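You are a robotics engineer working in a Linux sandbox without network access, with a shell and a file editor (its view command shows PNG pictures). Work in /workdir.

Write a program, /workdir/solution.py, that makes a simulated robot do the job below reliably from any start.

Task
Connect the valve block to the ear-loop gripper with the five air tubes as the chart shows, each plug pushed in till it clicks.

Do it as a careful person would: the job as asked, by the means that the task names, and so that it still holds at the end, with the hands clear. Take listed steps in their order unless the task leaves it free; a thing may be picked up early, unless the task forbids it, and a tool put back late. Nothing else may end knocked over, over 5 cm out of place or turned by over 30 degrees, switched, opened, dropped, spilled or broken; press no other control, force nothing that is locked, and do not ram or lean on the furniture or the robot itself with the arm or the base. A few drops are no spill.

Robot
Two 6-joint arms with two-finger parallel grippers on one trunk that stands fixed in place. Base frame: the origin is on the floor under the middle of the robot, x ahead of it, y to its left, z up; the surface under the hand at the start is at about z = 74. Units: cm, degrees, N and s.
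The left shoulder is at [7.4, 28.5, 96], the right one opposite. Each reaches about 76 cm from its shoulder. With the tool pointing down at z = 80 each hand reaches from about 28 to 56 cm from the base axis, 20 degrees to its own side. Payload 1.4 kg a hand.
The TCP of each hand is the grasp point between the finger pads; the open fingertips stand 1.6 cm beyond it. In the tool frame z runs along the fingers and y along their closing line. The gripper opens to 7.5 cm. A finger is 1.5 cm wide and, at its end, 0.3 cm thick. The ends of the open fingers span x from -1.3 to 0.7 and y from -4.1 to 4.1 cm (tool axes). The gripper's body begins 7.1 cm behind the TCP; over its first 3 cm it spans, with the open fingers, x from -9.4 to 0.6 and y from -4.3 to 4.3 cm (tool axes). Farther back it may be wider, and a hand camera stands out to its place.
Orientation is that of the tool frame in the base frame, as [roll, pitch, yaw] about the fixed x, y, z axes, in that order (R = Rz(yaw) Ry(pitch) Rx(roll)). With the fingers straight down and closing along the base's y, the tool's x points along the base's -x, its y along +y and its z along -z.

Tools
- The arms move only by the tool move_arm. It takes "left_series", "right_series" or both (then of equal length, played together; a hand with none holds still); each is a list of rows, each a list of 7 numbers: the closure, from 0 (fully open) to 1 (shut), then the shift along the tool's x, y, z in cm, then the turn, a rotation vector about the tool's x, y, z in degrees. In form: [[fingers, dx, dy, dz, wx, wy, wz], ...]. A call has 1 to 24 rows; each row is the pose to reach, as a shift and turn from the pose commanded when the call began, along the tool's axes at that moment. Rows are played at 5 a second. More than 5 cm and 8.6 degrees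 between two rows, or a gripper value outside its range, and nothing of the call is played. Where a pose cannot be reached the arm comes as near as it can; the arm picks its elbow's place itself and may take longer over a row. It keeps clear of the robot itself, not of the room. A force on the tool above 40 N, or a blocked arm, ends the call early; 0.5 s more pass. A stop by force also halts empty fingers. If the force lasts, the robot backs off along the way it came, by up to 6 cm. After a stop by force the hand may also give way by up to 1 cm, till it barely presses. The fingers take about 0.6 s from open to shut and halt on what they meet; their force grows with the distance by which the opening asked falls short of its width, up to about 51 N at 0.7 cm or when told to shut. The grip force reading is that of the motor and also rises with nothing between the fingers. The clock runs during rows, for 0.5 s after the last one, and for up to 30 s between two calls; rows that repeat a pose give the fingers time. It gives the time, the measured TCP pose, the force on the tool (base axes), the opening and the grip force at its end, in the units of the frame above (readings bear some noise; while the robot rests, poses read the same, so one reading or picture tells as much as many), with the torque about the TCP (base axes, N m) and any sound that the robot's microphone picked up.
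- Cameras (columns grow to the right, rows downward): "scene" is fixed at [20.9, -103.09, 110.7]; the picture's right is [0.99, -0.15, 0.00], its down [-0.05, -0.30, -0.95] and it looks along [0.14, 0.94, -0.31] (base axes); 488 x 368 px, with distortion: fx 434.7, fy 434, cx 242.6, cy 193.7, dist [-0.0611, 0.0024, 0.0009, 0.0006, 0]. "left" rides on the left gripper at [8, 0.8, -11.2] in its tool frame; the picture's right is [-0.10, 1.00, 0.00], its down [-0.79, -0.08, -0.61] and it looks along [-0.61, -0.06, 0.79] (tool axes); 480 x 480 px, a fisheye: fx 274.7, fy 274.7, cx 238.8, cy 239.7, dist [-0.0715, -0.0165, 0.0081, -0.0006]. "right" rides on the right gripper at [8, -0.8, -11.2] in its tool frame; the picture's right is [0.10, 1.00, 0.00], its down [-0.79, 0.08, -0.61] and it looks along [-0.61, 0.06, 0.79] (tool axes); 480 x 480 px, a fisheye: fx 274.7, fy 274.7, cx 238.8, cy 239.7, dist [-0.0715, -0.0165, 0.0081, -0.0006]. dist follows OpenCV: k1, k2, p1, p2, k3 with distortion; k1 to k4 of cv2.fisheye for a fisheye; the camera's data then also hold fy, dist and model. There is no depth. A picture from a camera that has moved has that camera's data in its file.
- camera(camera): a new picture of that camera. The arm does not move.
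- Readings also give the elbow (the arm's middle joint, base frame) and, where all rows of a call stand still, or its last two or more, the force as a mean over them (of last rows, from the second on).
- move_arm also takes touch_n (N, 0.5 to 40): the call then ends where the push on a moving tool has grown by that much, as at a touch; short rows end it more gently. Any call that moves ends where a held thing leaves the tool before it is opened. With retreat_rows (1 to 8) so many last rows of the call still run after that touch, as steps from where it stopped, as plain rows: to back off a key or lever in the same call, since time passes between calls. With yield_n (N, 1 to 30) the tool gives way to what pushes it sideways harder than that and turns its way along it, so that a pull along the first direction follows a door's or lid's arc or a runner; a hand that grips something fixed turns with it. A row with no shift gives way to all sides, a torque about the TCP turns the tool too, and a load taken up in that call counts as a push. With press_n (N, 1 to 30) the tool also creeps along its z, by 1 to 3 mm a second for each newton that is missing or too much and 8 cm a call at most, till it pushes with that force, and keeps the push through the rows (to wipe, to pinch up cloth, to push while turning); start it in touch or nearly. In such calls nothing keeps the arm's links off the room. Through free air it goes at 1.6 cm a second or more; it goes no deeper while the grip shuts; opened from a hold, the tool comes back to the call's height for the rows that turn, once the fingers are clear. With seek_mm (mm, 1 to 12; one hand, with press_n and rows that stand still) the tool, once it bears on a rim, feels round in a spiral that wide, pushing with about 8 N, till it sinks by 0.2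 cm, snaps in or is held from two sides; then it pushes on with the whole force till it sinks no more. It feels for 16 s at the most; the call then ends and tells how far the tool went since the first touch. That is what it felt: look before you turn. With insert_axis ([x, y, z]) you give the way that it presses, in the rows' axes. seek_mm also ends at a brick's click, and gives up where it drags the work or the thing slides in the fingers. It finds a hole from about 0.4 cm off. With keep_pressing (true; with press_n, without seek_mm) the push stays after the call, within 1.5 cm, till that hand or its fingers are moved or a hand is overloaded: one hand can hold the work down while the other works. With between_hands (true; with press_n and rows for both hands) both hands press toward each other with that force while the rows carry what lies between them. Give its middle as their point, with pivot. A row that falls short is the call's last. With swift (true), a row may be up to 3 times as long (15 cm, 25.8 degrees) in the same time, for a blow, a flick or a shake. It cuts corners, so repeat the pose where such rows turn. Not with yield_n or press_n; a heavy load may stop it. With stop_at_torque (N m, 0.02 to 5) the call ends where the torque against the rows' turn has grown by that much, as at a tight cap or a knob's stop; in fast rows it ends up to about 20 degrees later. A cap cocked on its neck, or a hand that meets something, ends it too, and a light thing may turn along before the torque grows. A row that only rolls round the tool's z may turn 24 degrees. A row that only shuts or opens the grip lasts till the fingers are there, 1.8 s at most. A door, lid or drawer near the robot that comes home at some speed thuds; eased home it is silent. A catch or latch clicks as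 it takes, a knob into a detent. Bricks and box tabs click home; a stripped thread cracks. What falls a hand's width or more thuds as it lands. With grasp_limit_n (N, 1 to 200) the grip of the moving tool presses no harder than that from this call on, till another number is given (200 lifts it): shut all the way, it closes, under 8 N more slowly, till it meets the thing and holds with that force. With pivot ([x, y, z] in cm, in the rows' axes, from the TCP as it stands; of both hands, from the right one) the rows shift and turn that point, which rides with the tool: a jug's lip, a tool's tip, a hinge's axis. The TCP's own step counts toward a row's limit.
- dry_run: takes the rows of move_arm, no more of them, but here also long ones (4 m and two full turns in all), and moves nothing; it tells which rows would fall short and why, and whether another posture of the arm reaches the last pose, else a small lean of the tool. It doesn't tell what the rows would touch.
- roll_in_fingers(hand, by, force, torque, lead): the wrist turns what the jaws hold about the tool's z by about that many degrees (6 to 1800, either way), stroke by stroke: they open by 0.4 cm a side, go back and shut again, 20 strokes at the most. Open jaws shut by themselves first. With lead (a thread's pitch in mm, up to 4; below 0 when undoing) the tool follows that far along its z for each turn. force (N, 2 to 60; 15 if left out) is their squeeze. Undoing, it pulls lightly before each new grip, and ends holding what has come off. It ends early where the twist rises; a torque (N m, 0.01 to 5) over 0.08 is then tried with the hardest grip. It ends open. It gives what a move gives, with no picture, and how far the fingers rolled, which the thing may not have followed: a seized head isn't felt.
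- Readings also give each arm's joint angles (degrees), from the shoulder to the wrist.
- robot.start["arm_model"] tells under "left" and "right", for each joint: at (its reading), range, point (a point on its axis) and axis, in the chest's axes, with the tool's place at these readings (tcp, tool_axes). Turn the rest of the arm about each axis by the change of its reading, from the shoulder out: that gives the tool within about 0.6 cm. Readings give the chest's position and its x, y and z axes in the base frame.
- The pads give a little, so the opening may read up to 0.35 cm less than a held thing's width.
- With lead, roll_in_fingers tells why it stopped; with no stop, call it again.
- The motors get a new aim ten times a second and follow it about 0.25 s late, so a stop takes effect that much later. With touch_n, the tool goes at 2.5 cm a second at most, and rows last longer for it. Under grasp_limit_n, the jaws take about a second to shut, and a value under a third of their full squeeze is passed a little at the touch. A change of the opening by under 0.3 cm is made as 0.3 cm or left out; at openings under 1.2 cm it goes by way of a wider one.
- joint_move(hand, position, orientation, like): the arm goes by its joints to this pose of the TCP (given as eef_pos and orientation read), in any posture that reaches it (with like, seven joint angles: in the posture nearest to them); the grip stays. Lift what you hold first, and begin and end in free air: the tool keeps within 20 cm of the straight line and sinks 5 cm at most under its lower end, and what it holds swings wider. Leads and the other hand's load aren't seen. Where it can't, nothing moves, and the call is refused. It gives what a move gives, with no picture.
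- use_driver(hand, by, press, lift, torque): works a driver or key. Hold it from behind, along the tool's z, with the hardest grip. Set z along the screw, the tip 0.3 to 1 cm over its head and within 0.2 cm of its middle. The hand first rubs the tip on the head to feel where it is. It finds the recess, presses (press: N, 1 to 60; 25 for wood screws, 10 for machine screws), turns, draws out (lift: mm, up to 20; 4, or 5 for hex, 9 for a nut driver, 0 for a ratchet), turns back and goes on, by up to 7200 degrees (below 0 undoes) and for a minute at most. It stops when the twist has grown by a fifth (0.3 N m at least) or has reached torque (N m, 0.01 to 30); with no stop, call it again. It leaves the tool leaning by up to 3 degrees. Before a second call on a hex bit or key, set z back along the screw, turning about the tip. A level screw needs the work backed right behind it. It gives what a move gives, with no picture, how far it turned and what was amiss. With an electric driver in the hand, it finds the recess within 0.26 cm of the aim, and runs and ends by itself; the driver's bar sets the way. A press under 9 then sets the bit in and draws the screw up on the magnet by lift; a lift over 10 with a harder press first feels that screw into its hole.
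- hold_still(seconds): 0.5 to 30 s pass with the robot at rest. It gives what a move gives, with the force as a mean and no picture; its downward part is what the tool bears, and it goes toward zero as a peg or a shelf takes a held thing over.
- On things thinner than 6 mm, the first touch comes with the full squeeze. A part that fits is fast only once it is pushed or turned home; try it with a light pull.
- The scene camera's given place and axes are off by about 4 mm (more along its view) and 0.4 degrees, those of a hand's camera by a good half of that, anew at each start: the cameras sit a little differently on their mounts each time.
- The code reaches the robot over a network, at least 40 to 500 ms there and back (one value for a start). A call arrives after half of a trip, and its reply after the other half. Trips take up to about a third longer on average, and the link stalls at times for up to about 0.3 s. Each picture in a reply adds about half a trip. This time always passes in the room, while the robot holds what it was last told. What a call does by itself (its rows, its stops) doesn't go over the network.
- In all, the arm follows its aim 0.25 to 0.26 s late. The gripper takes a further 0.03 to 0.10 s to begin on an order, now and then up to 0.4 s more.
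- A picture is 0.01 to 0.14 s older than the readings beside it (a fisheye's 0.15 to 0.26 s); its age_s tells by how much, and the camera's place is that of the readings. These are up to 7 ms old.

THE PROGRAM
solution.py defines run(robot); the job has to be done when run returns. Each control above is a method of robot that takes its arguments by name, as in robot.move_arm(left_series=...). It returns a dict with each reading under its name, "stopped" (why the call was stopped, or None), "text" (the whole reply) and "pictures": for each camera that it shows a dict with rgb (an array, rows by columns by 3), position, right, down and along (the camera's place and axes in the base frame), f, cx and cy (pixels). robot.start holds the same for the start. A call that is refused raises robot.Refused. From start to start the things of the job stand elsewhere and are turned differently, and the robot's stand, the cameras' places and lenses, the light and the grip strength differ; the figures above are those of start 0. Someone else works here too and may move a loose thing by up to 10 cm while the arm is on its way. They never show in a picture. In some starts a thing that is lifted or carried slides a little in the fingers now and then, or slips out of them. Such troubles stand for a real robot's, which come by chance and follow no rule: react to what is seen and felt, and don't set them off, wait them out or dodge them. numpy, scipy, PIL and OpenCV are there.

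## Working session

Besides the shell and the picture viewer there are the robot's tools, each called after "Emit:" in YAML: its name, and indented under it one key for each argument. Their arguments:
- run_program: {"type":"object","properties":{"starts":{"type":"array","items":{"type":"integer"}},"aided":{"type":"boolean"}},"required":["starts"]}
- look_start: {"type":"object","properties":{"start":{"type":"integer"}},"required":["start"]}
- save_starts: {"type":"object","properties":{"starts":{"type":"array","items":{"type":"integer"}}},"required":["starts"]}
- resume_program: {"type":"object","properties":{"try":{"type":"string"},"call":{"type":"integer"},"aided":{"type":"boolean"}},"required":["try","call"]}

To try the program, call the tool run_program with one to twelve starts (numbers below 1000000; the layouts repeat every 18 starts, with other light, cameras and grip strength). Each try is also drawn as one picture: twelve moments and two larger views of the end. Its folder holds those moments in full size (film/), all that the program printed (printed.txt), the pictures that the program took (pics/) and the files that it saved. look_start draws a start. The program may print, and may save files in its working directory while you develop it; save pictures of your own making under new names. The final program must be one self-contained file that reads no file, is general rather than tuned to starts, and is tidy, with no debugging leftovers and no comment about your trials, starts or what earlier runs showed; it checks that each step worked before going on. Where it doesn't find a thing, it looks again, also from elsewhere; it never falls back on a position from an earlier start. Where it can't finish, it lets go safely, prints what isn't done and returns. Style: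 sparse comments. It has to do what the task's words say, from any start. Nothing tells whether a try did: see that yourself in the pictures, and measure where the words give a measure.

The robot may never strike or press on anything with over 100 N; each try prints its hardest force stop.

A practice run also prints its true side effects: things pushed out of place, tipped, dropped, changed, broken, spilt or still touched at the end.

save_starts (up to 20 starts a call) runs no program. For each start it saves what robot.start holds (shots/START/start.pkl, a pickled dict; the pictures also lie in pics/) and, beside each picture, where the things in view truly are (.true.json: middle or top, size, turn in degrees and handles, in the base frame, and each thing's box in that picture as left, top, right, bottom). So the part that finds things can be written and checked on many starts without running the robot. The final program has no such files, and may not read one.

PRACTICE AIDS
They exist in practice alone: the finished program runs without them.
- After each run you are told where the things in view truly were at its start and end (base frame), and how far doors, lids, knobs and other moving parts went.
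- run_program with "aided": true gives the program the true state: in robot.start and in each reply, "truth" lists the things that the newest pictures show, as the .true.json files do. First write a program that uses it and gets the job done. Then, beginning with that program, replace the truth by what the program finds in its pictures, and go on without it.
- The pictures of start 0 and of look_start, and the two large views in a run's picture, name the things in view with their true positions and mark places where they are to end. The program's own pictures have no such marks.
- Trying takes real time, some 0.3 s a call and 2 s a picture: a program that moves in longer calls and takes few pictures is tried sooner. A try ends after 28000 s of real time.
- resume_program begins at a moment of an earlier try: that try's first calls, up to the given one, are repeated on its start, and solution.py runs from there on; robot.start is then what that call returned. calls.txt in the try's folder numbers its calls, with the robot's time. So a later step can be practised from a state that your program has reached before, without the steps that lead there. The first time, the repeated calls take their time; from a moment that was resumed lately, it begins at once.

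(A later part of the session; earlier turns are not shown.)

View /workdir/v/a.png

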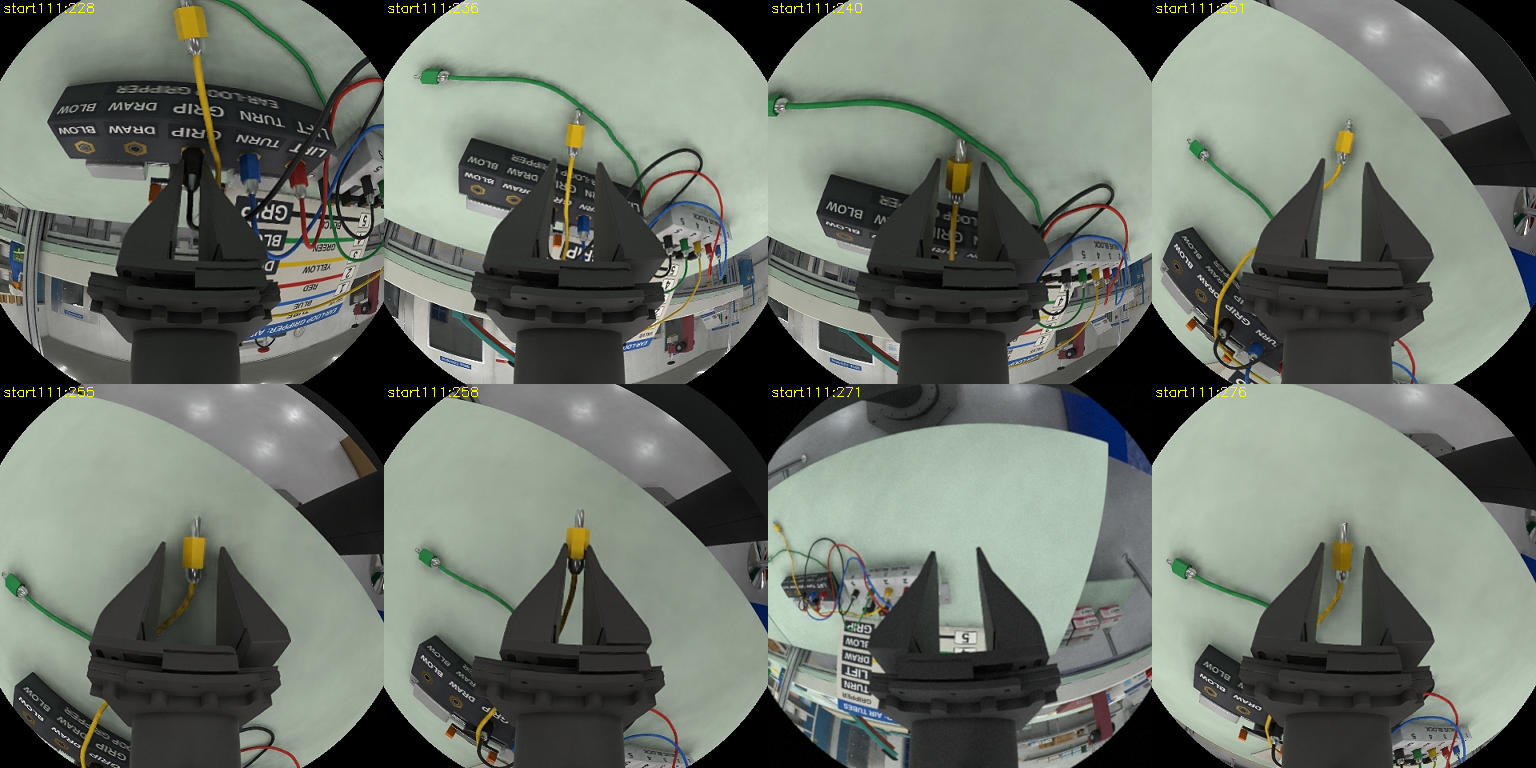

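```bash
cd /workdir && cp -r src src_023 && wc -l src/*.py && cat src/a_base.py src/b_view.py
```

```text
  167 src/a_base.py
  181 src/b_view.py
  111 src/c_block.py
  270 src/d_arm.py
   43 src/dbg.py
  803 src/e_job.py
 1575 total
"""Connect the valve block to the ear-loop gripper with the five air tubes.

Units are cm, degrees and N. The left hand serves the valve block, the right hand the gripper's block.
"""
import base64
import itertools
from collections import Counter
from contextlib import suppress
from dataclasses import dataclass, replace
from functools import cache, cached_property
from typing import NamedTuple

import cv2
import numpy as np
from scipy.optimize import least_squares
from scipy.spatial.transform import Rotation

PORTS = {"valve": ["1", "2", "3", "4", "5"], "gripper": ["LIFT", "TURN", "GRIP", "DRAW", "BLOW"]}
CHART = {"blue": ("1", "TURN"), "red": ("2", "LIFT"), "yellow": ("3", "DRAW"),
         "green": ("4", "BLOW"), "black": ("5", "GRIP")}
COLOURS = ["blue", "red", "yellow", "green", "black"]
CHROMA = np.array([[.14, .28, .57], [.67, .17, .16], [.52, .39, .08], [.18, .52, .30]]) - 1 / 3

UP = np.array([0., 0., 1.])
TABLE = 74.0
LYING = TABLE + 0.7
BLOCK_TOP = TABLE + 4.0
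# The robot's stand overhangs the table: its lower front edge, and how far ahead the hands keep.
STAND_EDGE, STAND_FOOT, STAND = 16.4, 79.5, 17.2
PITCH, FRONT = 4.2, 3.423
STEM_TIP, STEM, BODY, PLAY = 2.4, 1.45, 2.06, 0.18

# A plug is held with the tool tilted along it, so that the hand clears the table at the pick and at the port.
TILT = 35.0
AXIS = np.array([np.cos(np.radians(TILT)), 0, np.sin(np.radians(TILT))])
HELD = np.array([0.07, 0, 1.46])
TIGHT, NARROW, WIDE, BROAD = 2.2, 2.7, 3.7, 5.2
SWAYS = np.array([0, 5, -5, 10, -10])


class Trouble(Exception):
    """A step did not work; the job goes on from a new survey."""


class Stop(Trouble):
    """The robot ended a move early."""


def unit(v):
    return np.asarray(v, float) / np.linalg.norm(v)


def turn(vector):
    return Rotation.from_rotvec(vector, degrees=True).as_matrix()


def turn_of(R):
    return Rotation.from_matrix(R).as_rotvec(degrees=True)


def align(a, b):
    v = np.cross(a, b)
    return turn(v / (np.linalg.norm(v) + 1e-12) * np.degrees(np.arctan2(np.linalg.norm(v), a @ b)))


def level(heading):
    h = np.radians(heading)
    return np.stack([np.cos(h), np.sin(h), 0 * h], -1)


def tool_turn(heading, tilt=0.0, lean=0.0):
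    """Fingers down with the camera towards the heading, tips tilted that way and leaned to its left."""
    return turn(UP * heading) @ turn([lean, 0, 0]) @ turn([0, -tilt, 0]) @ np.diag([1., -1., -1.])


def plane(centre, along, across, half_along, half_across, step):
    a, b = (np.arange(-round(h / step), round(h / step) + 1) * step for h in (half_along, half_across))
    return centre + a[:, None, None] * np.asarray(along) + b[None, :, None] * np.asarray(across)


def box_points(low, high):
    return np.array(list(itertools.product(*zip(low, high))), float)


def disc(diameter):
    return cv2.getStructuringElement(cv2.MORPH_ELLIPSE, (diameter, diameter))


@dataclass
class Pose:
    p: np.ndarray
    R: np.ndarray

    def at(self, local):
        return np.asarray(local) @ self.R.T + self.p

    def local(self, point):
        return (np.asarray(point) - self.p) @ self.R

    def moved(self, shift):
        return Pose(self.p + shift, self.R)

    @property
    def yaw(self):
        return np.degrees(np.arctan2(self.R[1, 0], self.R[0, 0]))


class Grasp(NamedTuple):
    """The tool's turn away from a plug's heading, how it is tilted and leaned, and how wide the fingers open."""

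    swing: float = 0
    tilt: float = TILT
    lean: float = 0
    opening: float = NARROW

    @property
    def suits_port(self):
        return abs(self.swing) < 20 and self.tilt == TILT and not self.lean


def port_grasps():
    """Grasps with which a plug can go straight to its port, each with its price."""
    return [(abs(swing) / 40 + price, Grasp(swing, TILT, 0, opening))
            for swing in (0, 9, -9, 17, -17) for opening, price in ((WIDE, 0), (BROAD, 0.1), (NARROW, 0.15))]


def other_grasps(widest, leans, openings):
    """Grasps that only serve to move something, each with its price."""
    options = itertools.product(range(-widest, widest + 1, 15), (0, 180), (0, 18, -18, TILT), leans, openings)
    return sorted(((abs(swing) + flip / 9 + abs(tilt - 10) / 3 + 1.5 * abs(lean) + 12 * (NARROW - opening)) / 60,
                   Grasp(swing + flip, tilt, lean, opening + 2.2 * level(swing)[1] ** 2))
                  for swing, flip, tilt, lean, opening in options)


@dataclass
class Plug:
    colour: str
    p: np.ndarray
    heading: float
    score: float
    view: "View"
    earlier: tuple = ()

    def held_at(self, grasp):
        return HELD if grasp.suits_port else HELD - [0.2 + grasp.tilt / 100, 0, 0]

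    def shift_in(self, view, axes):
        return view.front_shift(self.colour, self.p, *axes)


class Stretch(Plug):
    """A straight piece of tube. It is thin, so the fingertips' lowest corner has to take it."""

    def held_at(self, grasp):
        return np.array([-0.15 - grasp.tilt / 45, 0, 1.45])

    def shift_in(self, view, axes):
        return view.tube_shift(self.colour, self.p, *axes)


def distinct(plugs, rank):
    """These sightings in their order, without the second ones of the same plug."""
    kept = []
    for plug in sorted(plugs, key=rank):
        if all(other.colour != plug.colour or np.linalg.norm(plug.p - other.p) > 4 for other in kept):
            kept.append(plug)
    return kept
class View:
    """A fisheye picture of a hand's camera, with the camera's and the tool's place."""

    def __init__(self, picture, camera, tool=None, hand=None):
        self.rgb = np.asarray(picture["rgb"], np.float32)
        self.f = np.array([picture["f"], picture.get("fy", picture["f"])])
        self.c = np.array([picture["cx"], picture["cy"]])
        self.k = np.array(picture["dist"])
        self.camera, self.tool, self.hand = camera, tool, hand
        self.grey = self.rgb.mean(2)
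        self.brass = self.rgb[..., 0] - self.rgb[..., 2]

    def _warp(self, t):
        return 1 + t ** 2 * np.polyval(self.k[::-1], t ** 2)

    def project(self, points):
        X = self.camera.local(points)
        r = np.hypot(X[..., 0], X[..., 1]) + 1e-9
        t = np.minimum(np.arctan2(r, X[..., 2]), 1.6)
        return X[..., :2] * (t * self._warp(t) / r)[..., None] * self.f + self.c

    def rays(self, pixels):
        m = (np.asarray(pixels, float) - self.c) / self.f
        t = r = np.hypot(m[..., 0], m[..., 1]) + 1e-9
        for _ in range(10):
            t = r / self._warp(t)
        return np.concatenate([m * (np.sin(t) / r)[..., None], np.cos(t)[..., None]], -1) @ self.camera.R.T

    def sample(self, image, points):
        uv = self.project(points).astype(np.float32)
        return cv2.remap(image, uv[..., 0], uv[..., 1], cv2.INTER_LINEAR)

    @cached_property
    def open_part(self):
        """Pixels that show neither the hand nor the lens's rim."""
        mask = np.zeros(self.grey.shape, np.uint8)
        cv2.circle(mask, tuple(int(v) for v in self.c), 268, 1, -1)
        for outline in self.hand:
            cv2.fillPoly(mask, [np.round(outline).astype(np.int32)], 0)
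        return np.float32(mask)

    @cached_property
    def past_stand(self):
        """Pixels that look down past the robot's stand."""
        rays, eye = self.rays(np.indices(self.grey.shape[::-1]).T), self.camera.p
        return (rays[..., 2] < 0) & (rays[..., 0] * (eye[2] - STAND_FOOT) > rays[..., 2] * (eye[0] - STAND))

    def table_part(self, boxes):
        """Pixels that show the table, and none of these boxes."""
        mask = self.open_part * self.past_stand
        for pose, low, high in boxes:
            ys = np.linspace(low[1], high[1], 7)
            for y0, y1 in zip(ys, ys[1:]):
                corners = pose.at(box_points([low[0], y0, low[2]], [high[0], y1, high[2]]))
                if self.camera.local(corners)[:, 2].min() > 0:
                    cv2.fillConvexPoly(mask, cv2.convexHull(np.round(self.project(corners)).astype(np.int32)), 0)
        return mask

    @cached_property
    def tints(self):
        """How much of each tube colour every pixel has, and last how far it is from the bare table."""
        bench = plane(np.array([33, self.camera.p[1], TABLE]), [1, 0, 0], [0, 1, 0], 13, 14, 0.5)
        seen = self.sample(self.rgb, bench)[self.sample(self.open_part, bench) > 0.9]
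        seen = seen[seen[:, 1] >= np.percentile(seen[:, 1], 30)] if len(seen) > 30 else self.rgb[:180].reshape(-1, 3)
        n = self.rgb / np.median(seen, 0)
        light = n.mean(2)
        chroma = (n + 0.02) / (3 * light + 0.06)[..., None] - 1 / 3
        size = np.linalg.norm(CHROMA, axis=1)
        along = chroma @ (CHROMA / size[:, None]).T
        pure = along > 0.9 * np.linalg.norm(chroma, axis=2, keepdims=True)
        tints = np.clip(along / size * 1.25, 0, 1) * pure * (along == along.max(2, keepdims=True))
        tints *= np.clip(n.max(2, keepdims=True) / 0.1 - 1, 0, 1)
        shade = cv2.medianBlur(np.uint8(np.clip(light * 160, 110, 255)), 61) / 160
        black = np.clip((0.75 - light / shade) / 0.35, 0, 1) * np.clip(2 - 4 * tints.max(2), 0, 1)
        odd = np.clip(np.abs(n / shade[..., None] - 1).max(2) * 4, 0, 1)
        return [np.float32(m) for m in (*tints.transpose(2, 0, 1), black, odd)]

    def plugs(self, centre, half, boxes, colours=COLOURS):
        """The plugs that lie on the table around this centre, also where another tube lies across them."""
        step = 0.1
        grid = plane(np.array([*centre[:2], LYING]), [1, 0, 0], [0, 1, 0], *half, step)
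        shown = self.table_part(boxes)
        tints = self.sample(np.dstack(self.tints[:-1]) * shown[..., None], grid)
        found = []
        for colour, threshold in itertools.product(colours, (0.5, 0.92)):
            own = np.uint8(tints[..., COLOURS.index(colour)] > threshold)
            others = np.uint8(np.delete(tints, COLOURS.index(colour), 2).max(2) > 0.5)
            bridged = cv2.morphologyEx(own, cv2.MORPH_CLOSE, disc(9)) & cv2.dilate(others, disc(5))
            count, labels, stats, _ = cv2.connectedComponentsWithStats(cv2.morphologyEx(own | bridged, cv2.MORPH_OPEN, disc(9)))
            found += [self._fit_plug(colour, grid[labels == k].mean(0), shown) for k in range(1, count)
                      if 1.3 < stats[k, 4] * step ** 2 < 8 and stats[k, 2:4].max() * step < 4.4]
        return distinct([plug for plug in found if plug.score > 0.25], lambda plug: -round(plug.score, 1))

    def stretches(self, colour, centre, half, boxes):
        """Places round this centre where the tube runs straight and has room for the fingers."""
        step = 0.15
        grid = plane(np.array([*centre[:2], TABLE + 0.2]), [1, 0, 0], [0, 1, 0], *half, step)
        shown = self.sample(self.table_part(boxes), grid) > 0.9
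        own = shown & (self.sample(self.tints[COLOURS.index(colour)], grid) > 0.45)
        free = shown & ((self.sample(self.tints[-1], grid) < 0.9) | cv2.dilate(np.uint8(own), disc(7)).astype(bool))
        room = cv2.distanceTransform(cv2.morphologyEx(np.uint8(free), cv2.MORPH_CLOSE, disc(2)), cv2.DIST_L2, 5) * step
        points, found = grid[own], []
        for p in grid[own & (room > 1.6)]:
            if all(np.linalg.norm(p - other.p) > 1.2 for other in found[-40:]):
                near = points[np.linalg.norm(points - p, axis=1) < 1.8]
                spread, axes = np.linalg.eigh(np.cov(near[:, :2].T, bias=True))
                if spread[0] < 0.22 ** 2 and spread[1] > 0.9 ** 2:
                    found.append(Stretch(colour, near.mean(0), np.degrees(np.arctan2(axes[1, 1], axes[0, 1])), 1, self))
        return found

    def tubes_round(self, plug, boxes):
        """Where each colour shows round this plug, as offsets from its middle. Its own shadow passes for black."""
        grid = plane(-0.35 * UP, [1, 0, 0], [0, 1, 0], 6, 6, 0.1)
        s, t = np.abs(grid[..., 0]), np.abs(grid[..., 1])
        grid = grid @ turn(UP * plug.heading).T
        shown, beside = self.sample(self.table_part(boxes), plug.p + grid) > 0.9, (t > 1.0) | ((s > 1.2) & (t > 0.7))
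        tints = (self.sample(tint, plug.p + grid) for tint in self.tints)
        return {colour: grid[shown & (beside & (tint > 0.85) if colour == "black" else tint > 0.6)]
                for colour, tint in zip(COLOURS, tints)}

    def brink(self):
        """How far from the robot the table begins to show."""
        grid = plane(np.array([22., self.camera.p[1], TABLE]), [1, 0, 0], [0, 1, 0], 10, 16, 0.2)
        colour = np.log(cv2.medianBlur(np.uint8(self.sample(self.rgb, grid)), 15) + 5.0)
        change = colour[4:] - colour[:-4]
        change = np.median(change.mean(2) + 2 * np.ptp(change, axis=2), 1)
        DBG.change = change  #D
        steps = np.nonzero(change > 0.3)[0]
        return grid[steps[-1], 0, 0] if len(steps) else 0

    def front_shift(self, colour, centre, along, across, needed=0.4, leeway=0.9):
        """How far the front of a plug's body is from where a body at this centre would end, along and across."""
        step = 0.05
        grid = plane(centre + along, along, across, 2.0, 1.0 + leeway, step)
        tint = self.sample(self.tints[COLOURS.index(colour)], grid)
        s, t = np.abs(np.mgrid[-10:11, -20:21] * step - [[[0.5]], [[0]]])
        body, rim = (s > 0.52) & (t < 0.72), np.where(s < 0.48, (t > 0.3) & (t < 0.8), t > 0.87)
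        match = cv2.matchTemplate(tint, np.float32(body / body.sum() - rim / rim.sum()), cv2.TM_CCORR)
        best = np.argwhere(match > match.max() - 0.02).mean(0)
        DBG.front = match.max()  #D
        return (best - (np.array(match.shape) - 1) / 2) * step if match.max() > needed else None

    def tube_shift(self, colour, centre, along, across):
        """How far to the side of this centre the tube passes; nothing where the fingers hide it."""
        step = 0.05
        tint = self.tints[COLOURS.index(colour)] * self.open_part
        tint = self.sample(tint, plane(centre + 0.5 * along, along, across, 1.2, 1.8, step)).mean(0)
        match = np.convolve(tint, np.repeat([-0.5, 0, 1, 0, -0.5], [7, 3, 7, 3, 7]) / 7, "same")
        DBG.front = match.max()  #D
        return np.array([0, match.argmax() - len(match) // 2]) * step * (match.max() > 0.15)

    def _fit_plug(self, colour, centre, shown):
        """The stem points away from the nut and the tube; all round there should be bare table."""
        tint, odd = self.tints[COLOURS.index(colour)] * shown, self.tints[-1] * shown
        metal = odd * (1 - 0.6 * np.max(self.tints[:-1], 0))
        headings = np.arange(0, 360, 2.0)
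        along, across = level(headings)[:, None], level(headings + 90)[:, None]

        def mean(image, lengths, widths):
            s, t = np.array(list(itertools.product(lengths, widths))).T
            return self.sample(image, centre + s[:, None] * along + t[:, None] * across).mean(1)

        tube = mean(tint, np.arange(-3.1, -2.2, 0.15), [-0.15, 0, 0.15])
        farther = [mean(tint, np.arange(-5, -3.4, 0.3), [side]) for side in np.arange(-0.6, 0.7, 0.2)]
        tube = np.maximum(tube, 0.6 * np.max(farther, 0))
        nut = mean(metal, np.arange(-1.9, -1.2, 0.15), np.arange(-0.45, 0.5, 0.15))
        stem = mean(metal, np.arange(1.25, 2.1, 0.15), [-0.15, 0, 0.15])
        body = mean(tint, [-0.85, -0.7, 0.7, 0.85], [-0.6, -0.45, 0.45, 0.6])
        flank = mean(tint, [-0.7, -0.35, 0, 0.35, 0.7], [-0.95, 0.95])
        fit = tube + nut + 0.5 * stem + 1.5 * (body - flank)
        fit = np.convolve(np.r_[fit[-2:], fit, fit[:2]], [1, 2, 3, 2, 1], "valid")
        k = fit.argmax()
        core = mean(tint, [-0.5, 0, 0.5], [-0.3, 0, 0.3])[k]
        spill = max(mean(tint, [-0.8, -0.4, 0, 0.4, 0.8], [side])[k] for side in (-1.55, 1.55))
        spill = max(spill, mean(tint, [1.7, 2.0, 2.3], [-0.5, 0, 0.5])[k], 2 * mean(tint, [2.4], [0]).mean())
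        bare = (mean(shown - odd, [2.4], [0]).mean() + 0.01) / (mean(shown, [2.4], [0]).mean() + 0.02)
        # A corner of the dark block may show past its outline and pass for the black plug.
        alone = max(0.45, 4 * mean(shown, [1.3], [0]).mean() - 2.4) if colour == "black" else 1
        parts = np.clip([4 * core - 2.6, 1.4 - 2 * spill, 3 * bare, 2 * nut[k], 0.5 + tube[k], alone], 0, 1)
        DBG.parts = parts  #D
        return Plug(colour, centre, headings[k], parts.prod(), self)
```

```bash
cd /workdir && cat src/c_block.py src/d_arm.py src/dbg.py
```

```text
class Block:
    """A row of five ports, found by its brass rings and its lettering.

    Its frame: origin in the middle port, x away from the robot, y to the left.
    """

    STEP = 0.08
    ACROSS = np.array([0., -1., 0.])
    ROWS = {"ring": np.array([-1., 0., 0.]), "top": np.array([-1., 0., 0.]), "front": -UP}

    def __init__(self, kind):
        self.kind, self.pose = kind, None
        sheet = cv2.imdecode(np.frombuffer(base64.b64decode(LETTERING[kind]), np.uint8), 0).astype(np.float32)
        x, y = np.abs(plane(np.zeros(3), self.ROWS["ring"], self.ACROSS, 1.12, 1.12, self.STEP)[..., :2]).T
        ring = np.float32(np.exp(-((np.maximum(y, 0.5 * y + 0.866 * x) - 0.69) / 0.17) ** 2)).T
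        width = sheet.shape[1] // 5 if kind == "gripper" else 27
        self.marks = []
        for k, name in enumerate(PORTS[kind]):
            port, columns = self.port(name), slice(k * width, (k + 1) * width)
            self.marks += [("ring", port, ring), ("top", port + [-1.95, 0, 0], sheet[:23, columns]),
                           ("front", port + [-FRONT, 0, -1.1], sheet[23:46, columns])]
        for k in range(3):
            self.marks.append(("front", np.array([-FRONT, PITCH * (1 - k), -2.85]), sheet[46:, 51 * k:51 * k + 51]))

    def port(self, name):
        return np.array([0, PITCH * (2 - PORTS[self.kind].index(name)), 0])

    def port_of(self, colour):
        return self.port(CHART[colour][self.kind == "gripper"])

    def order(self):
        """From the inner port outwards, so that no tube comes to lie across a port that is still empty."""
        return sorted(COLOURS, key=lambda colour: self.port_of(colour)[1], reverse=self.kind == "gripper")

    def boxes(self, margin=0.0):
        """The body, the plugs on it, what is mounted behind it and the chart."""
        spans = [([-FRONT, -10.7, -4], [1.8, 10.7, 0]), ([-0.9, -9.3, 0], [0.9, 9.3, 3.5]),
                 ([-0.5, -13.2, -4], [8, 13.2, -3]), ([1.8, -10.7, -4], [8, 10.7, 4]), ([10.5, -14, -4], [36, 14, 22])]
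        return [(self.pose, np.array(low) - margin, np.array(high) + margin) for low, high in spans]

    def search(self, view):
        """Look for the lettering of the top face all over the back of the table."""
        best, step = (3.5, None), 2 * self.STEP
        for yaw in range(-24, 25, 3):
            R = turn(UP * yaw)
            grid = plane(np.array([50, view.camera.p[1], BLOCK_TOP]), R @ self.ROWS["top"], R @ self.ACROSS, 16, 30, step)
            images = {"ring": view.sample(view.brass, grid), "top": view.sample(view.grey, grid)}
            votes = 0
            for face, centre, pattern in self.marks:
                if face in images:
                    small = cv2.GaussianBlur(pattern, (0, 0), 1.0)[::2, ::2]
                    match = cv2.dilate(cv2.matchTemplate(images[face], small, cv2.TM_CCOEFF_NORMED), np.ones((3, 5)))
                    shift = (np.array(small.shape[::-1]) - 1) / 2 + centre[1::-1] / step
                    votes += cv2.warpAffine(np.maximum(match, 0) ** 2, np.c_[np.eye(2), shift], grid.shape[1::-1])
            if votes.max() > best[0]:
                best = votes.max(), Pose(grid[np.unravel_index(votes.argmax(), votes.shape)], R)
        return best[1] and self.locate(view, best[1], 8)

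    def locate(self, view, guess, needed=5):
        """The block's pose in this picture, refined from a guess; None where too little of it shows."""
        x = np.zeros(6)

        def pose(x):
            return Pose(guess.p + x[:3], turn(x[3:]) @ guess.R)

        def errors(x):
            return np.r_[(view.project(pose(x).at(points)) - pixels).ravel(), x[:3] / 6, x[3:] / 12]

        for reach, tolerance in ((1.2, 3), (0.64, 1), (0.32, 0.5), (0.24, 0.4)):
            points, pixels = self._match(view, pose(x), reach)
            if len(points) < needed:
                return None
            x = least_squares(errors, x, loss="cauchy", f_scale=tolerance).x
        good = np.hypot(*errors(x)[:-6].reshape(-1, 2).T) < 0.8
        self.quality = (good.sum(), len(good))  #D
        return pose(x) if good.sum() >= needed and np.ptp(points[good, 1]) > 8 else None

    def is_empty(self, view, colour):
        """Whether the port for this tube is seen to be empty: its whole brass ring shows."""
        pose = self.locate(view, self.pose) or self.pose
        grid = pose.at(plane(self.port_of(colour), self.ROWS["ring"], self.ACROSS, 1.5, 1.5, self.STEP))
        return cv2.matchTemplate(view.sample(view.brass, grid), self.marks[0][2], cv2.TM_CCOEFF_NORMED).max() > 0.72

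    def rise(self, view, pose, colour):
        """How far the plug in this port stands above its seat, by the edge between its body and its bright nut."""
        port, step = pose.at(self.port_of(colour)), 0.04
        towards = unit((view.camera.p - port) * [1, 1, 0])
        grid = plane(port + 0.7 * towards + UP * (BODY + 0.5), UP, np.cross(UP, towards), 0.9, 0.36, step)
        white = np.median(view.sample(view.rgb.min(2), grid), 1)
        edge = np.convolve(white, np.repeat([1, -1], 5), "valid").argmax() + 4
        body = view.sample(view.tints[COLOURS.index(colour)], grid[:edge - 1]).mean(1)
        DBG.body = np.sort(body)[:3].mean()  #D
        return grid[edge:edge + 2, 0, 2].mean() - port[2] - BODY if np.sort(body)[:3].mean() > 0.4 else np.nan

    def _match(self, view, pose, reach):
        points, pixels = [], []
        for face, centre, pattern in self.marks:
            pixel = view.project(pose.at(centre))
            if np.hypot(*(pixel - view.c)) > 255 or pixel.min() < 8 or pixel.max() > 2 * view.c.min() - 8:
                continue
            halves = (np.array(pattern.shape) - 1) / 2 * self.STEP + reach
            grid = pose.at(plane(centre, self.ROWS[face], self.ACROSS, *halves, self.STEP))
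            match = cv2.matchTemplate(view.sample(view.brass if face == "ring" else view.grey, grid), pattern,
                                      cv2.TM_CCOEFF_NORMED)
            j, i = np.unravel_index(match.argmax(), match.shape)
            if match[j, i] > (0.4 if face == "ring" else 0.55) and 0 < min(i, j) and max(i, j) < len(match) - 1:
                row, column = (k + (a - c) / (2 * (a - 2 * b + c) - 1e-9) - (len(match) - 1) / 2
                               for k, (a, b, c) in ((j, match[j - 1:j + 2, i]), (i, match[j, i - 1:i + 2])))
                points.append(centre)
                pixels.append(view.project(pose.at(centre + self.STEP * (row * self.ROWS[face] + column * self.ACROSS))))
        return np.array(points), np.array(pixels)
class Link:
    """The robot's controls, with a count of the plugs heard to click in less those heard to pop out."""

    def __init__(self, robot):
        self.robot, self.start, self.clicks = robot, robot.start, 0

    def call(self, control, **arguments):
        try:
            reply = getattr(self.robot, control)(**arguments)
        except self.robot.Refused as refusal:
            raise Trouble(f"{control} was refused: {refusal}")
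        heard = "".join(line for line in reply["text"].splitlines() if line.startswith("heard"))
        self.clicks += heard.count("snap") - heard.count("pop")
        if heard and control == "camera": print("   !! camera", heard)  #D
        return reply


class Arm:
    """Kinematics, calibration and the commanded pose of one arm.

    Joint vectors are as the motors read them; poses are true ones, that is with the calibrated joint offsets.
    """

    JOINTS = [0, 1, 3, 4, 5, 6]
    STIFFNESS = np.array([67, 67, 67, 8.3, 8.3, 8.3])
    FRICTION = np.array([0.17, 0.72, 0.55, 0.27, 0.35, 0.25])
    FINGERTIPS = np.array([[0.69, -3.96, 1.6], [0.69, 3.96, 1.6]])
    FINGERS = [[(242, 199), (233, 201), (219, 232), (146, 316), (140, 345), (242, 345)],
               [(235, 199), (244, 201), (258, 228), (316, 276), (342, 330), (235, 345)]]

    def __init__(self, link, side, block):
        self.link, self.side, self.block = link, side, block
        self.sign = 1 if side == "left" else -1
        start, model = link.start, link.start["arm_model"][side]
        chest = Pose(np.array(start["chest position"]), np.array(start["chest axes"]).T)
        self.zero, self.limits = (np.array(model[key])[self.JOINTS] for key in ("at", "range"))
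        self.points = chest.at(np.array(model["point"])[self.JOINTS])
        self.axes = np.array([unit(chest.R @ model["axis"][j]) for j in self.JOINTS])
        self.home = Pose(chest.at(model["tcp"]), Rotation.from_matrix(chest.R @ np.array(model["tool_axes"]).T).as_matrix())
        self.offset, self.shift = np.zeros(6), np.zeros(3)
        self.sag = np.zeros(6)
        self.closure = 0.0
        self.touch = -0.5
        self.note(start)
        self.aim = self.q
        picture, tool = start["pictures"][side], self.tool()
        axes = Rotation.from_matrix(np.c_[picture["right"], picture["down"], picture["along"]]).as_matrix()
        self.mount = Pose(tool.local(picture["position"]), tool.R.T @ axes)
        self.finger_shift = np.zeros(2)
        self.sightings = []
        self.misfits = [0.0]

    def chain(self, q):
        """The tool's pose at these angles, and a point and the axis of each joint."""
        link, points, axes = Pose(np.zeros(3), np.eye(3)), [], []
        for point, R, axis in zip(self.points, turn(self.axes * (q - self.zero)[:, None]), self.axes):
            points.append(link.at(point))
            axes.append(link.R @ axis)
            link = Pose(link.at(point - R @ point), link.R @ R)
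        return Pose(link.at(self.home.p), link.R @ self.home.R), np.array(points), np.array(axes)

    def angles(self, pose, q):
        for _ in range(40):
            tool, points, axes = self.chain(q)
            error = np.r_[pose.p - tool.p, np.radians(turn_of(pose.R @ tool.R.T)) * 15]
            if np.linalg.norm(error) < 0.002:
                return q
            J = np.r_[np.cross(axes, tool.p - points).T, 15 * axes.T]
            step = np.degrees(np.linalg.solve(J.T @ J + 0.3 * np.eye(6), J.T @ error))
            q = q + step * min(1, 25 / np.abs(step).max())
        return None

    def tool(self, q=None):
        return self.chain((self.q if q is None else q) + self.offset)[0].moved(self.shift)

    def reach(self, pose, margin=1.0):
        """Joint angles for this pose, or None where they come closer than the margin to a limit."""
        bearing = np.degrees(np.arctan2(*(pose.p - self.points[0])[1::-1]))
        q = self.angles(pose.moved(-self.shift), np.array([-bearing, 25, 85, 50, 90, 0]))
        if q is not None:
            q = q - self.offset
            if np.minimum(q - self.limits[:, 0], self.limits[:, 1] - q).min() >= margin:
                return q
        return None

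    def need(self, pose):
        q = self.reach(pose)
        if q is None:
            raise Trouble(f"the {self.side} arm does not reach {pose.p.round(1)}")
        return q

    def note(self, reply):
        read = np.array(reply[f"{self.side}_joint angles"])[self.JOINTS]
        pose = Pose(np.array(reply[f"{self.side}_eef_pos"]),
                    Rotation.from_euler("xyz", reply[f"{self.side}_orientation"], degrees=True).as_matrix())
        q = self.angles(pose, read)
        self.q = read if q is None else q
        self.width = reply[f"{self.side}_grip_width"]

    def open_to(self, width):
        self.closure = float(np.clip(1 - width / 7.5, 0, 1))

    def trail(self, way):
        """How far the joints stay behind their aims when they move this way."""
        return self.sag + self.FRICTION * np.sign(way) * (np.abs(way) > 0.05)

    def lead(self, path):
        return [q + self.trail(q - last) for last, q in zip([self.q] + path, path)]

    def learn_sag(self, way):
        """After a move through free air; a wide gap means that the command is not where it was thought to be."""
        gap = self.aim - self.q - self.trail(way)
        self.aim = self.aim - (gap - np.clip(gap, -0.9, 0.9))
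        self.sag = np.clip(self.sag + 0.2 * np.clip(gap, -0.6, 0.6) * (np.abs(way) > 2), -1, 1)

    def run_up(self, pose, back):
        """A last stretch of the way to this pose along which no joint stands still, as a change of angles."""
        q = self.need(pose)
        tool, points, axes = self.chain(q + self.offset)
        J = np.r_[np.cross(axes, tool.at(HELD) - points).T * np.pi / 180, axes.T]
        ways = [np.linalg.solve(J, np.r_[-back, spin]) for spin in itertools.product((0, -2, 2, -4, 4), repeat=3)]
        ways = [way for way in ways if np.all((q - way > self.limits[:, 0]) & (q - way < self.limits[:, 1]))] or ways[:1]
        return max(ways, key=lambda way: np.minimum(np.abs(way) / [1, 1.6, 2, 2.5, 2.5, 1.5], 1).sum() - 0.02 * np.abs(way).sum())

    def glide(self, pose, way, trail):
        """Aims for a steady approach. Short steps stick and slip; this ends the same way each time."""
        q = self.need(pose)
        return [q - way] * 2 + [q - way * left + trail for left in np.linspace(5 / 6, 0, 6)]

    def pressing(self, force):
        """What to add to the aims so that the soft joints press a held plug straight down with this force."""
        tool, points, axes = self.chain(self.q + self.offset)
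        torques = np.cross(axes, tool.at(HELD) - points) @ (-UP * force) / 100
        return np.degrees(torques / self.STIFFNESS)

    def strongest_push(self):
        """Beyond this force the aim would lie in the robot's stand, or so far off that the arm counts as blocked."""
        here = self.chain(self.q)[0]
        for force in range(12, 28):
            aim = self.chain(self.q + self.pressing(force + 1))[0]
            if aim.at(self.mount.p)[0] < STAND + 2.1 or np.linalg.norm(turn_of(aim.R @ here.R.T)) > 39.5:
                return force
        return 28

    def steps(self, aims, pace):
        """The aims, with as many between them as the row limits ask for."""
        out, last = [], self.aim
        for aim in aims:
            for count in itertools.count(1):
                between = [last + (aim - last) * k / count for k in range(count + 1)]
                poses = [self.chain(q)[0] for q in between]
                if all(np.linalg.norm(b.p - a.p) < 4.5 * pace and np.linalg.norm(turn_of(a.R.T @ b.R)) < 8.2 * pace
                       for a, b in zip(poses, poses[1:])):
                    break
            out += between[1:]
            last = aim
        return out

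    def rows(self, aims):
        start = self.chain(self.aim)[0]
        poses = [self.chain(aim)[0] for aim in aims]
        return [[self.closure, *map(float, start.local(pose.p)), *map(float, turn_of(start.R.T @ pose.R))] for pose in poses]

    def view(self, picture, q=None):
        tool = self.tool(q)
        spread = self.width * np.array([9.5, -0.8])
        hand = [np.array(finger) + way * spread for finger, way in zip(self.FINGERS, (-1, 1))]
        hand.append(np.array([(85., 316.), (400, 316), (400, 480), (85, 480)]))
        hand = [(outline - [239.5, 0]) * [self.sign, 1] + [239.5, 0] + self.finger_shift for outline in hand]
        return View(picture, Pose(tool.at(self.mount.p), tool.R @ self.mount.R), tool, hand)

    def look(self):
        reply = self.link.call("camera", camera=self.side)
        DBG.picture(self, reply)  #D
        return self.view(reply["pictures"][self.side])

    def calibrate_mount(self, views):
        """Place the camera by where the open fingertips show; the brightest of several pictures sets them off."""
        light = np.max([view.rgb.max(2) for view in views], 0)
        light = cv2.resize(light, None, fx=4, fy=4, interpolation=cv2.INTER_CUBIC)
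        view = views[-1]
        expected = view.project(view.tool.at(self.FINGERTIPS))
        tips = []
        for x, y in np.int32(4 * expected):
            window = light[y - 44:y + 56, x - 40:x + 40]
            _, labels = cv2.connectedComponents(np.uint8(window < np.percentile(window, [8, 80]).mean()))
            finger = labels == np.bincount(labels[-1], labels[-1] > 0).argmax()
            top = finger.any(1).argmax()
            tips.append([(x - 39.5 + np.nonzero(finger[top:top + 14])[1].mean()) / 4 - 0.5, (y - 44 + top) / 4 - 0.5])
        across = [np.eye(3) - np.outer(ray, ray) for ray in view.rays(tips) @ view.tool.R]
        place = np.linalg.solve(sum(across), sum(A @ tip for A, tip in zip(across, self.FINGERTIPS)))
        print(self.side, "mount", place - self.mount.p)  #D
        if np.linalg.norm(place - self.mount.p) < 1.0:
            self.mount.p = place
            self.finger_shift = np.mean(tips - expected, 0)

    def sight(self, view, block_pose):
        """Remember where the camera stood as seen from the block."""
        self.sightings.append((self.q, Pose(block_pose.local(view.camera.p), block_pose.R.T @ view.camera.R)))

    def calibrate_joints(self):
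        """Fit the joint offsets and the level block's place to all sightings."""
        def block_pose(x):
            return Pose(np.array([x[6], x[7], BLOCK_TOP]), turn(UP * x[8]))

        def errors(x):
            out, block = [x[:6] / [0.5, 0.6, 0.6, 3, 3, 3]], block_pose(x)
            for q, camera in self.sightings:
                tool = self.chain(q + x[:6])[0]
                out += [(tool.at(self.mount.p) - block.at(camera.p)) / 0.2,
                        turn_of(tool.R @ self.mount.R @ (block.R @ camera.R).T) / 0.6]
            return np.concatenate(out)

        fit = least_squares(errors, np.r_[self.offset, self.block.pose.p[:2], self.block.pose.yaw], loss="soft_l1")
        self.offset, self.block.pose = fit.x[:6], block_pose(fit.x)
        print(self.side, "offsets", self.offset, "block", fit.x[6:], "res", np.abs(fit.fun[6:6 + 6 * len(self.sightings)]).reshape(-1, 6).max(0))  #D

    def calibrate_place(self, view):
        """The block does not tell how far ahead the hand truly is; the edge of the robot's stand does."""
        edges = []
        for y in np.clip(view.camera.p[1], -28, 28) + np.array([-7, 7]):
            grid = plane(np.array([STAND_EDGE, y, STAND_FOOT]), [1, 0, 0], [0, 1, 0], 4, 2, 0.05)
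            grey = np.median(view.sample(view.grey, grid), 1)
            k = np.convolve(grey, np.repeat([1, -1], 12), "valid").argmax() + 12
            if view.sample(view.open_part, grid)[k - 12].all() and grey[k + 6] > 1.6 * grey[k - 7]:
                edges.append(grid[k, 0, 0])
        print(self.side, "edges", edges)  #D
        if edges:
            self.shift = np.array([np.clip(STAND_EDGE - min(edges), -2.5, 2.5), 0, 0])
            self.block.pose = self.block.pose.moved(self.shift)


class Port:
    """A port as the arm's camera sees it. Offsets count from its mouth, in the block's axes."""

    def __init__(self, arm, colour):
        self.arm, self.colour, self.place = arm, colour, arm.block.port_of(colour)
        self.frame, self.view = arm.block.pose, None

    def measure(self, point):
        """Take a picture; returns the offset of this point of the tool."""
        view = self.view = self.arm.look()
        block = self.arm.block
        self.frame = block.locate(view, self.frame) or block.locate(view, block.pose) or self.frame
        DBG.port(self, view, point)  #D
        return self.offset(point)

    def offset(self, point):
        return self.frame.local(self.view.tool.at(point)) - self.place

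    def point(self, offset):
        """The point of the tool that was at this offset when last measured."""
        return self.view.tool.local(self.frame.at(self.place + offset))

    def pose(self, point, offset, tilt=TILT):
        """The tool's pose, in front of the block, that brings this point of it to this offset."""
        R = self.frame.R @ tool_turn(180, tilt - 90)
        return Pose(self.frame.at(self.place + offset) - R @ point, R)


@cache
def hand_points(width):
    """Points on the outside of the hand and its camera, in the tool frame."""
    z = np.arange(1.6, -20, -1.0)
    knots = [-20, -11, -10, -7.1, -5.5, -2.5, 1.6]
    back = np.interp(z, knots, [-8.5, -8.5, -9.4, -9.4, -7, -4.4, -1.0])
    half = np.interp(z, knots, [4, 4, 4.6, 4.4, width / 2 + 2.4, width / 2 + 1.7, width / 2 + 0.3])
    points = [(b + (0.7 - b) * u, h * v, depth) for depth, b, h in zip(z, back, half)
              for u in np.linspace(0, 1, 6) for v in (-1, -0.5, 0, 0.5, 1) if u in (0, 1) or abs(v) == 1]
    return np.array(points + list(itertools.product(np.arange(1.5, 11, 1.5), (-2.6, 0, 2.6), (-14.5, -12, -9.8))))
import pickle, time, builtins
np.set_printoptions(precision=2, suppress=True, linewidth=200)
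class Debug:
    rounds=60; watch=None; front=0; pick_tilt=0; tilts=[]
    def __init__(s): s.calls=0; s.things=[]; s.t=0; s.log=[]; s.lines=[]; s.job=None; s.t0=time.time(); s.pic=None
    def begin(s,job): s.job=job
    def say(s,*a):
        s.lines.append(f"[{s.calls}] "+" ".join(str(x) for x in a))
        if str(a[0]).startswith(("Trying","Stopped","SUM")): builtins.print(f"[{s.calls}]",*a)
    def picture(s,arm,reply):
        s.calls+=1; s.things=reply.get('truth') or s.things
        s.log.append(('pic',s.calls,arm.side,arm.q.copy(),arm.offset.copy(),arm.width,(arm.mount.p.copy(),arm.mount.R),arm.finger_shift,reply.get('truth')))
    def move(s,reply):
        s.calls+=1; s.t=reply['t']; s.last=reply
        extra=[l for l in reply['text'].splitlines() if 'out of reach' in l or not l.startswith(('left','right','chest','t:','stops so far'))]
        if extra or reply['stopped']: s.say('   !!',reply['stopped'],extra)
        s.log.append(('move',s.calls,reply['text']))
    def lag(s,arm,q):
        s.log.append(('lag',s.calls,arm.side,q,arm.q.copy(),arm.aim.copy()))
        e=arm.tool().p-arm.tool(q).p
        if np.linalg.norm(e)>0.8: s.say('   miss',arm.side,e,arm.aim-arm.q)
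    def truth(s,colour,p):
        T=[t for t in s.things if t['name']==colour+' plug']
        if not T: return ''
        t=min(T,key=lambda t:np.linalg.norm(np.array(t['centre'])-p)); return f"true {t['centre']} {t['yaw']} {t['tilt']}"
    def survey(s,loose): s.say('survey',' '.join(f"{p.colour[:3]}({p.p[0]:.0f} {p.p[1]:.0f} {p.heading:.0f})" for p in sorted(loose,key=lambda p:(p.colour,-p.p[1]))))
    def plug(s,arm,plug,near):
        s.say('   see',[(p.p[:2].round(2).tolist(),int(p.heading),round(float(p.score),2),(np.array([AXIS,[0,1,0]])@(p.view.tool.local(p.p)-HELD)).round(2).tolist()) for p in near],s.truth(plug.colour,plug.p))
    def port(s,port,view,point):
        tip=port.frame.local(view.tool.at(point))-port.place
        sh=view.front_shift(port.colour,view.tool.at(HELD),view.tool.R@AXIS,view.tool.R[:,1])
        s.say('   tip',tip,'held',sh,round(float(s.front),2),'w',port.arm.width,'m',int(port.arm.block.quality[0]),s.truth(port.colour,view.tool.p))
    def task(s,job,arm,plug,colour):
        s.pick_tilt=s.tilts.pop(0) if s.tilts else 0
        s.say(f'== {colour} {arm.side} at',plug and plug.p[:2],plug and plug.heading,s.pick_tilt or '',f't={s.t} real={time.time()-s.t0:.0f}'); s.state(job); s.flush()
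    def state(s,job):
        d={'seated':set(job.seated),'arms':[{k:v for k,v in a.__dict__.items() if k in('offset','shift','touch','sag','closure','aim','finger_shift','misfits','zero','limits','points','axes')}|{'home':(a.home.p,a.home.R),'mount':(a.mount.p,a.mount.R),'block':a.block.pose and (a.block.pose.p,a.block.pose.R)} for a in job.arms]}
        s.log.append(('state',s.calls,pickle.dumps(d)))
    def flush(s):
        open('log.txt','w').write('\n'.join(s.lines)+'\n'); pickle.dump(s.log,open('log.pkl','wb'))
    def end(s,job):
        s.say(f'SUM seated {len(job.seated)} t={s.t} real={time.time()-s.t0:.0f}'); s.flush()
DBG=Debug(); print=DBG.say
```

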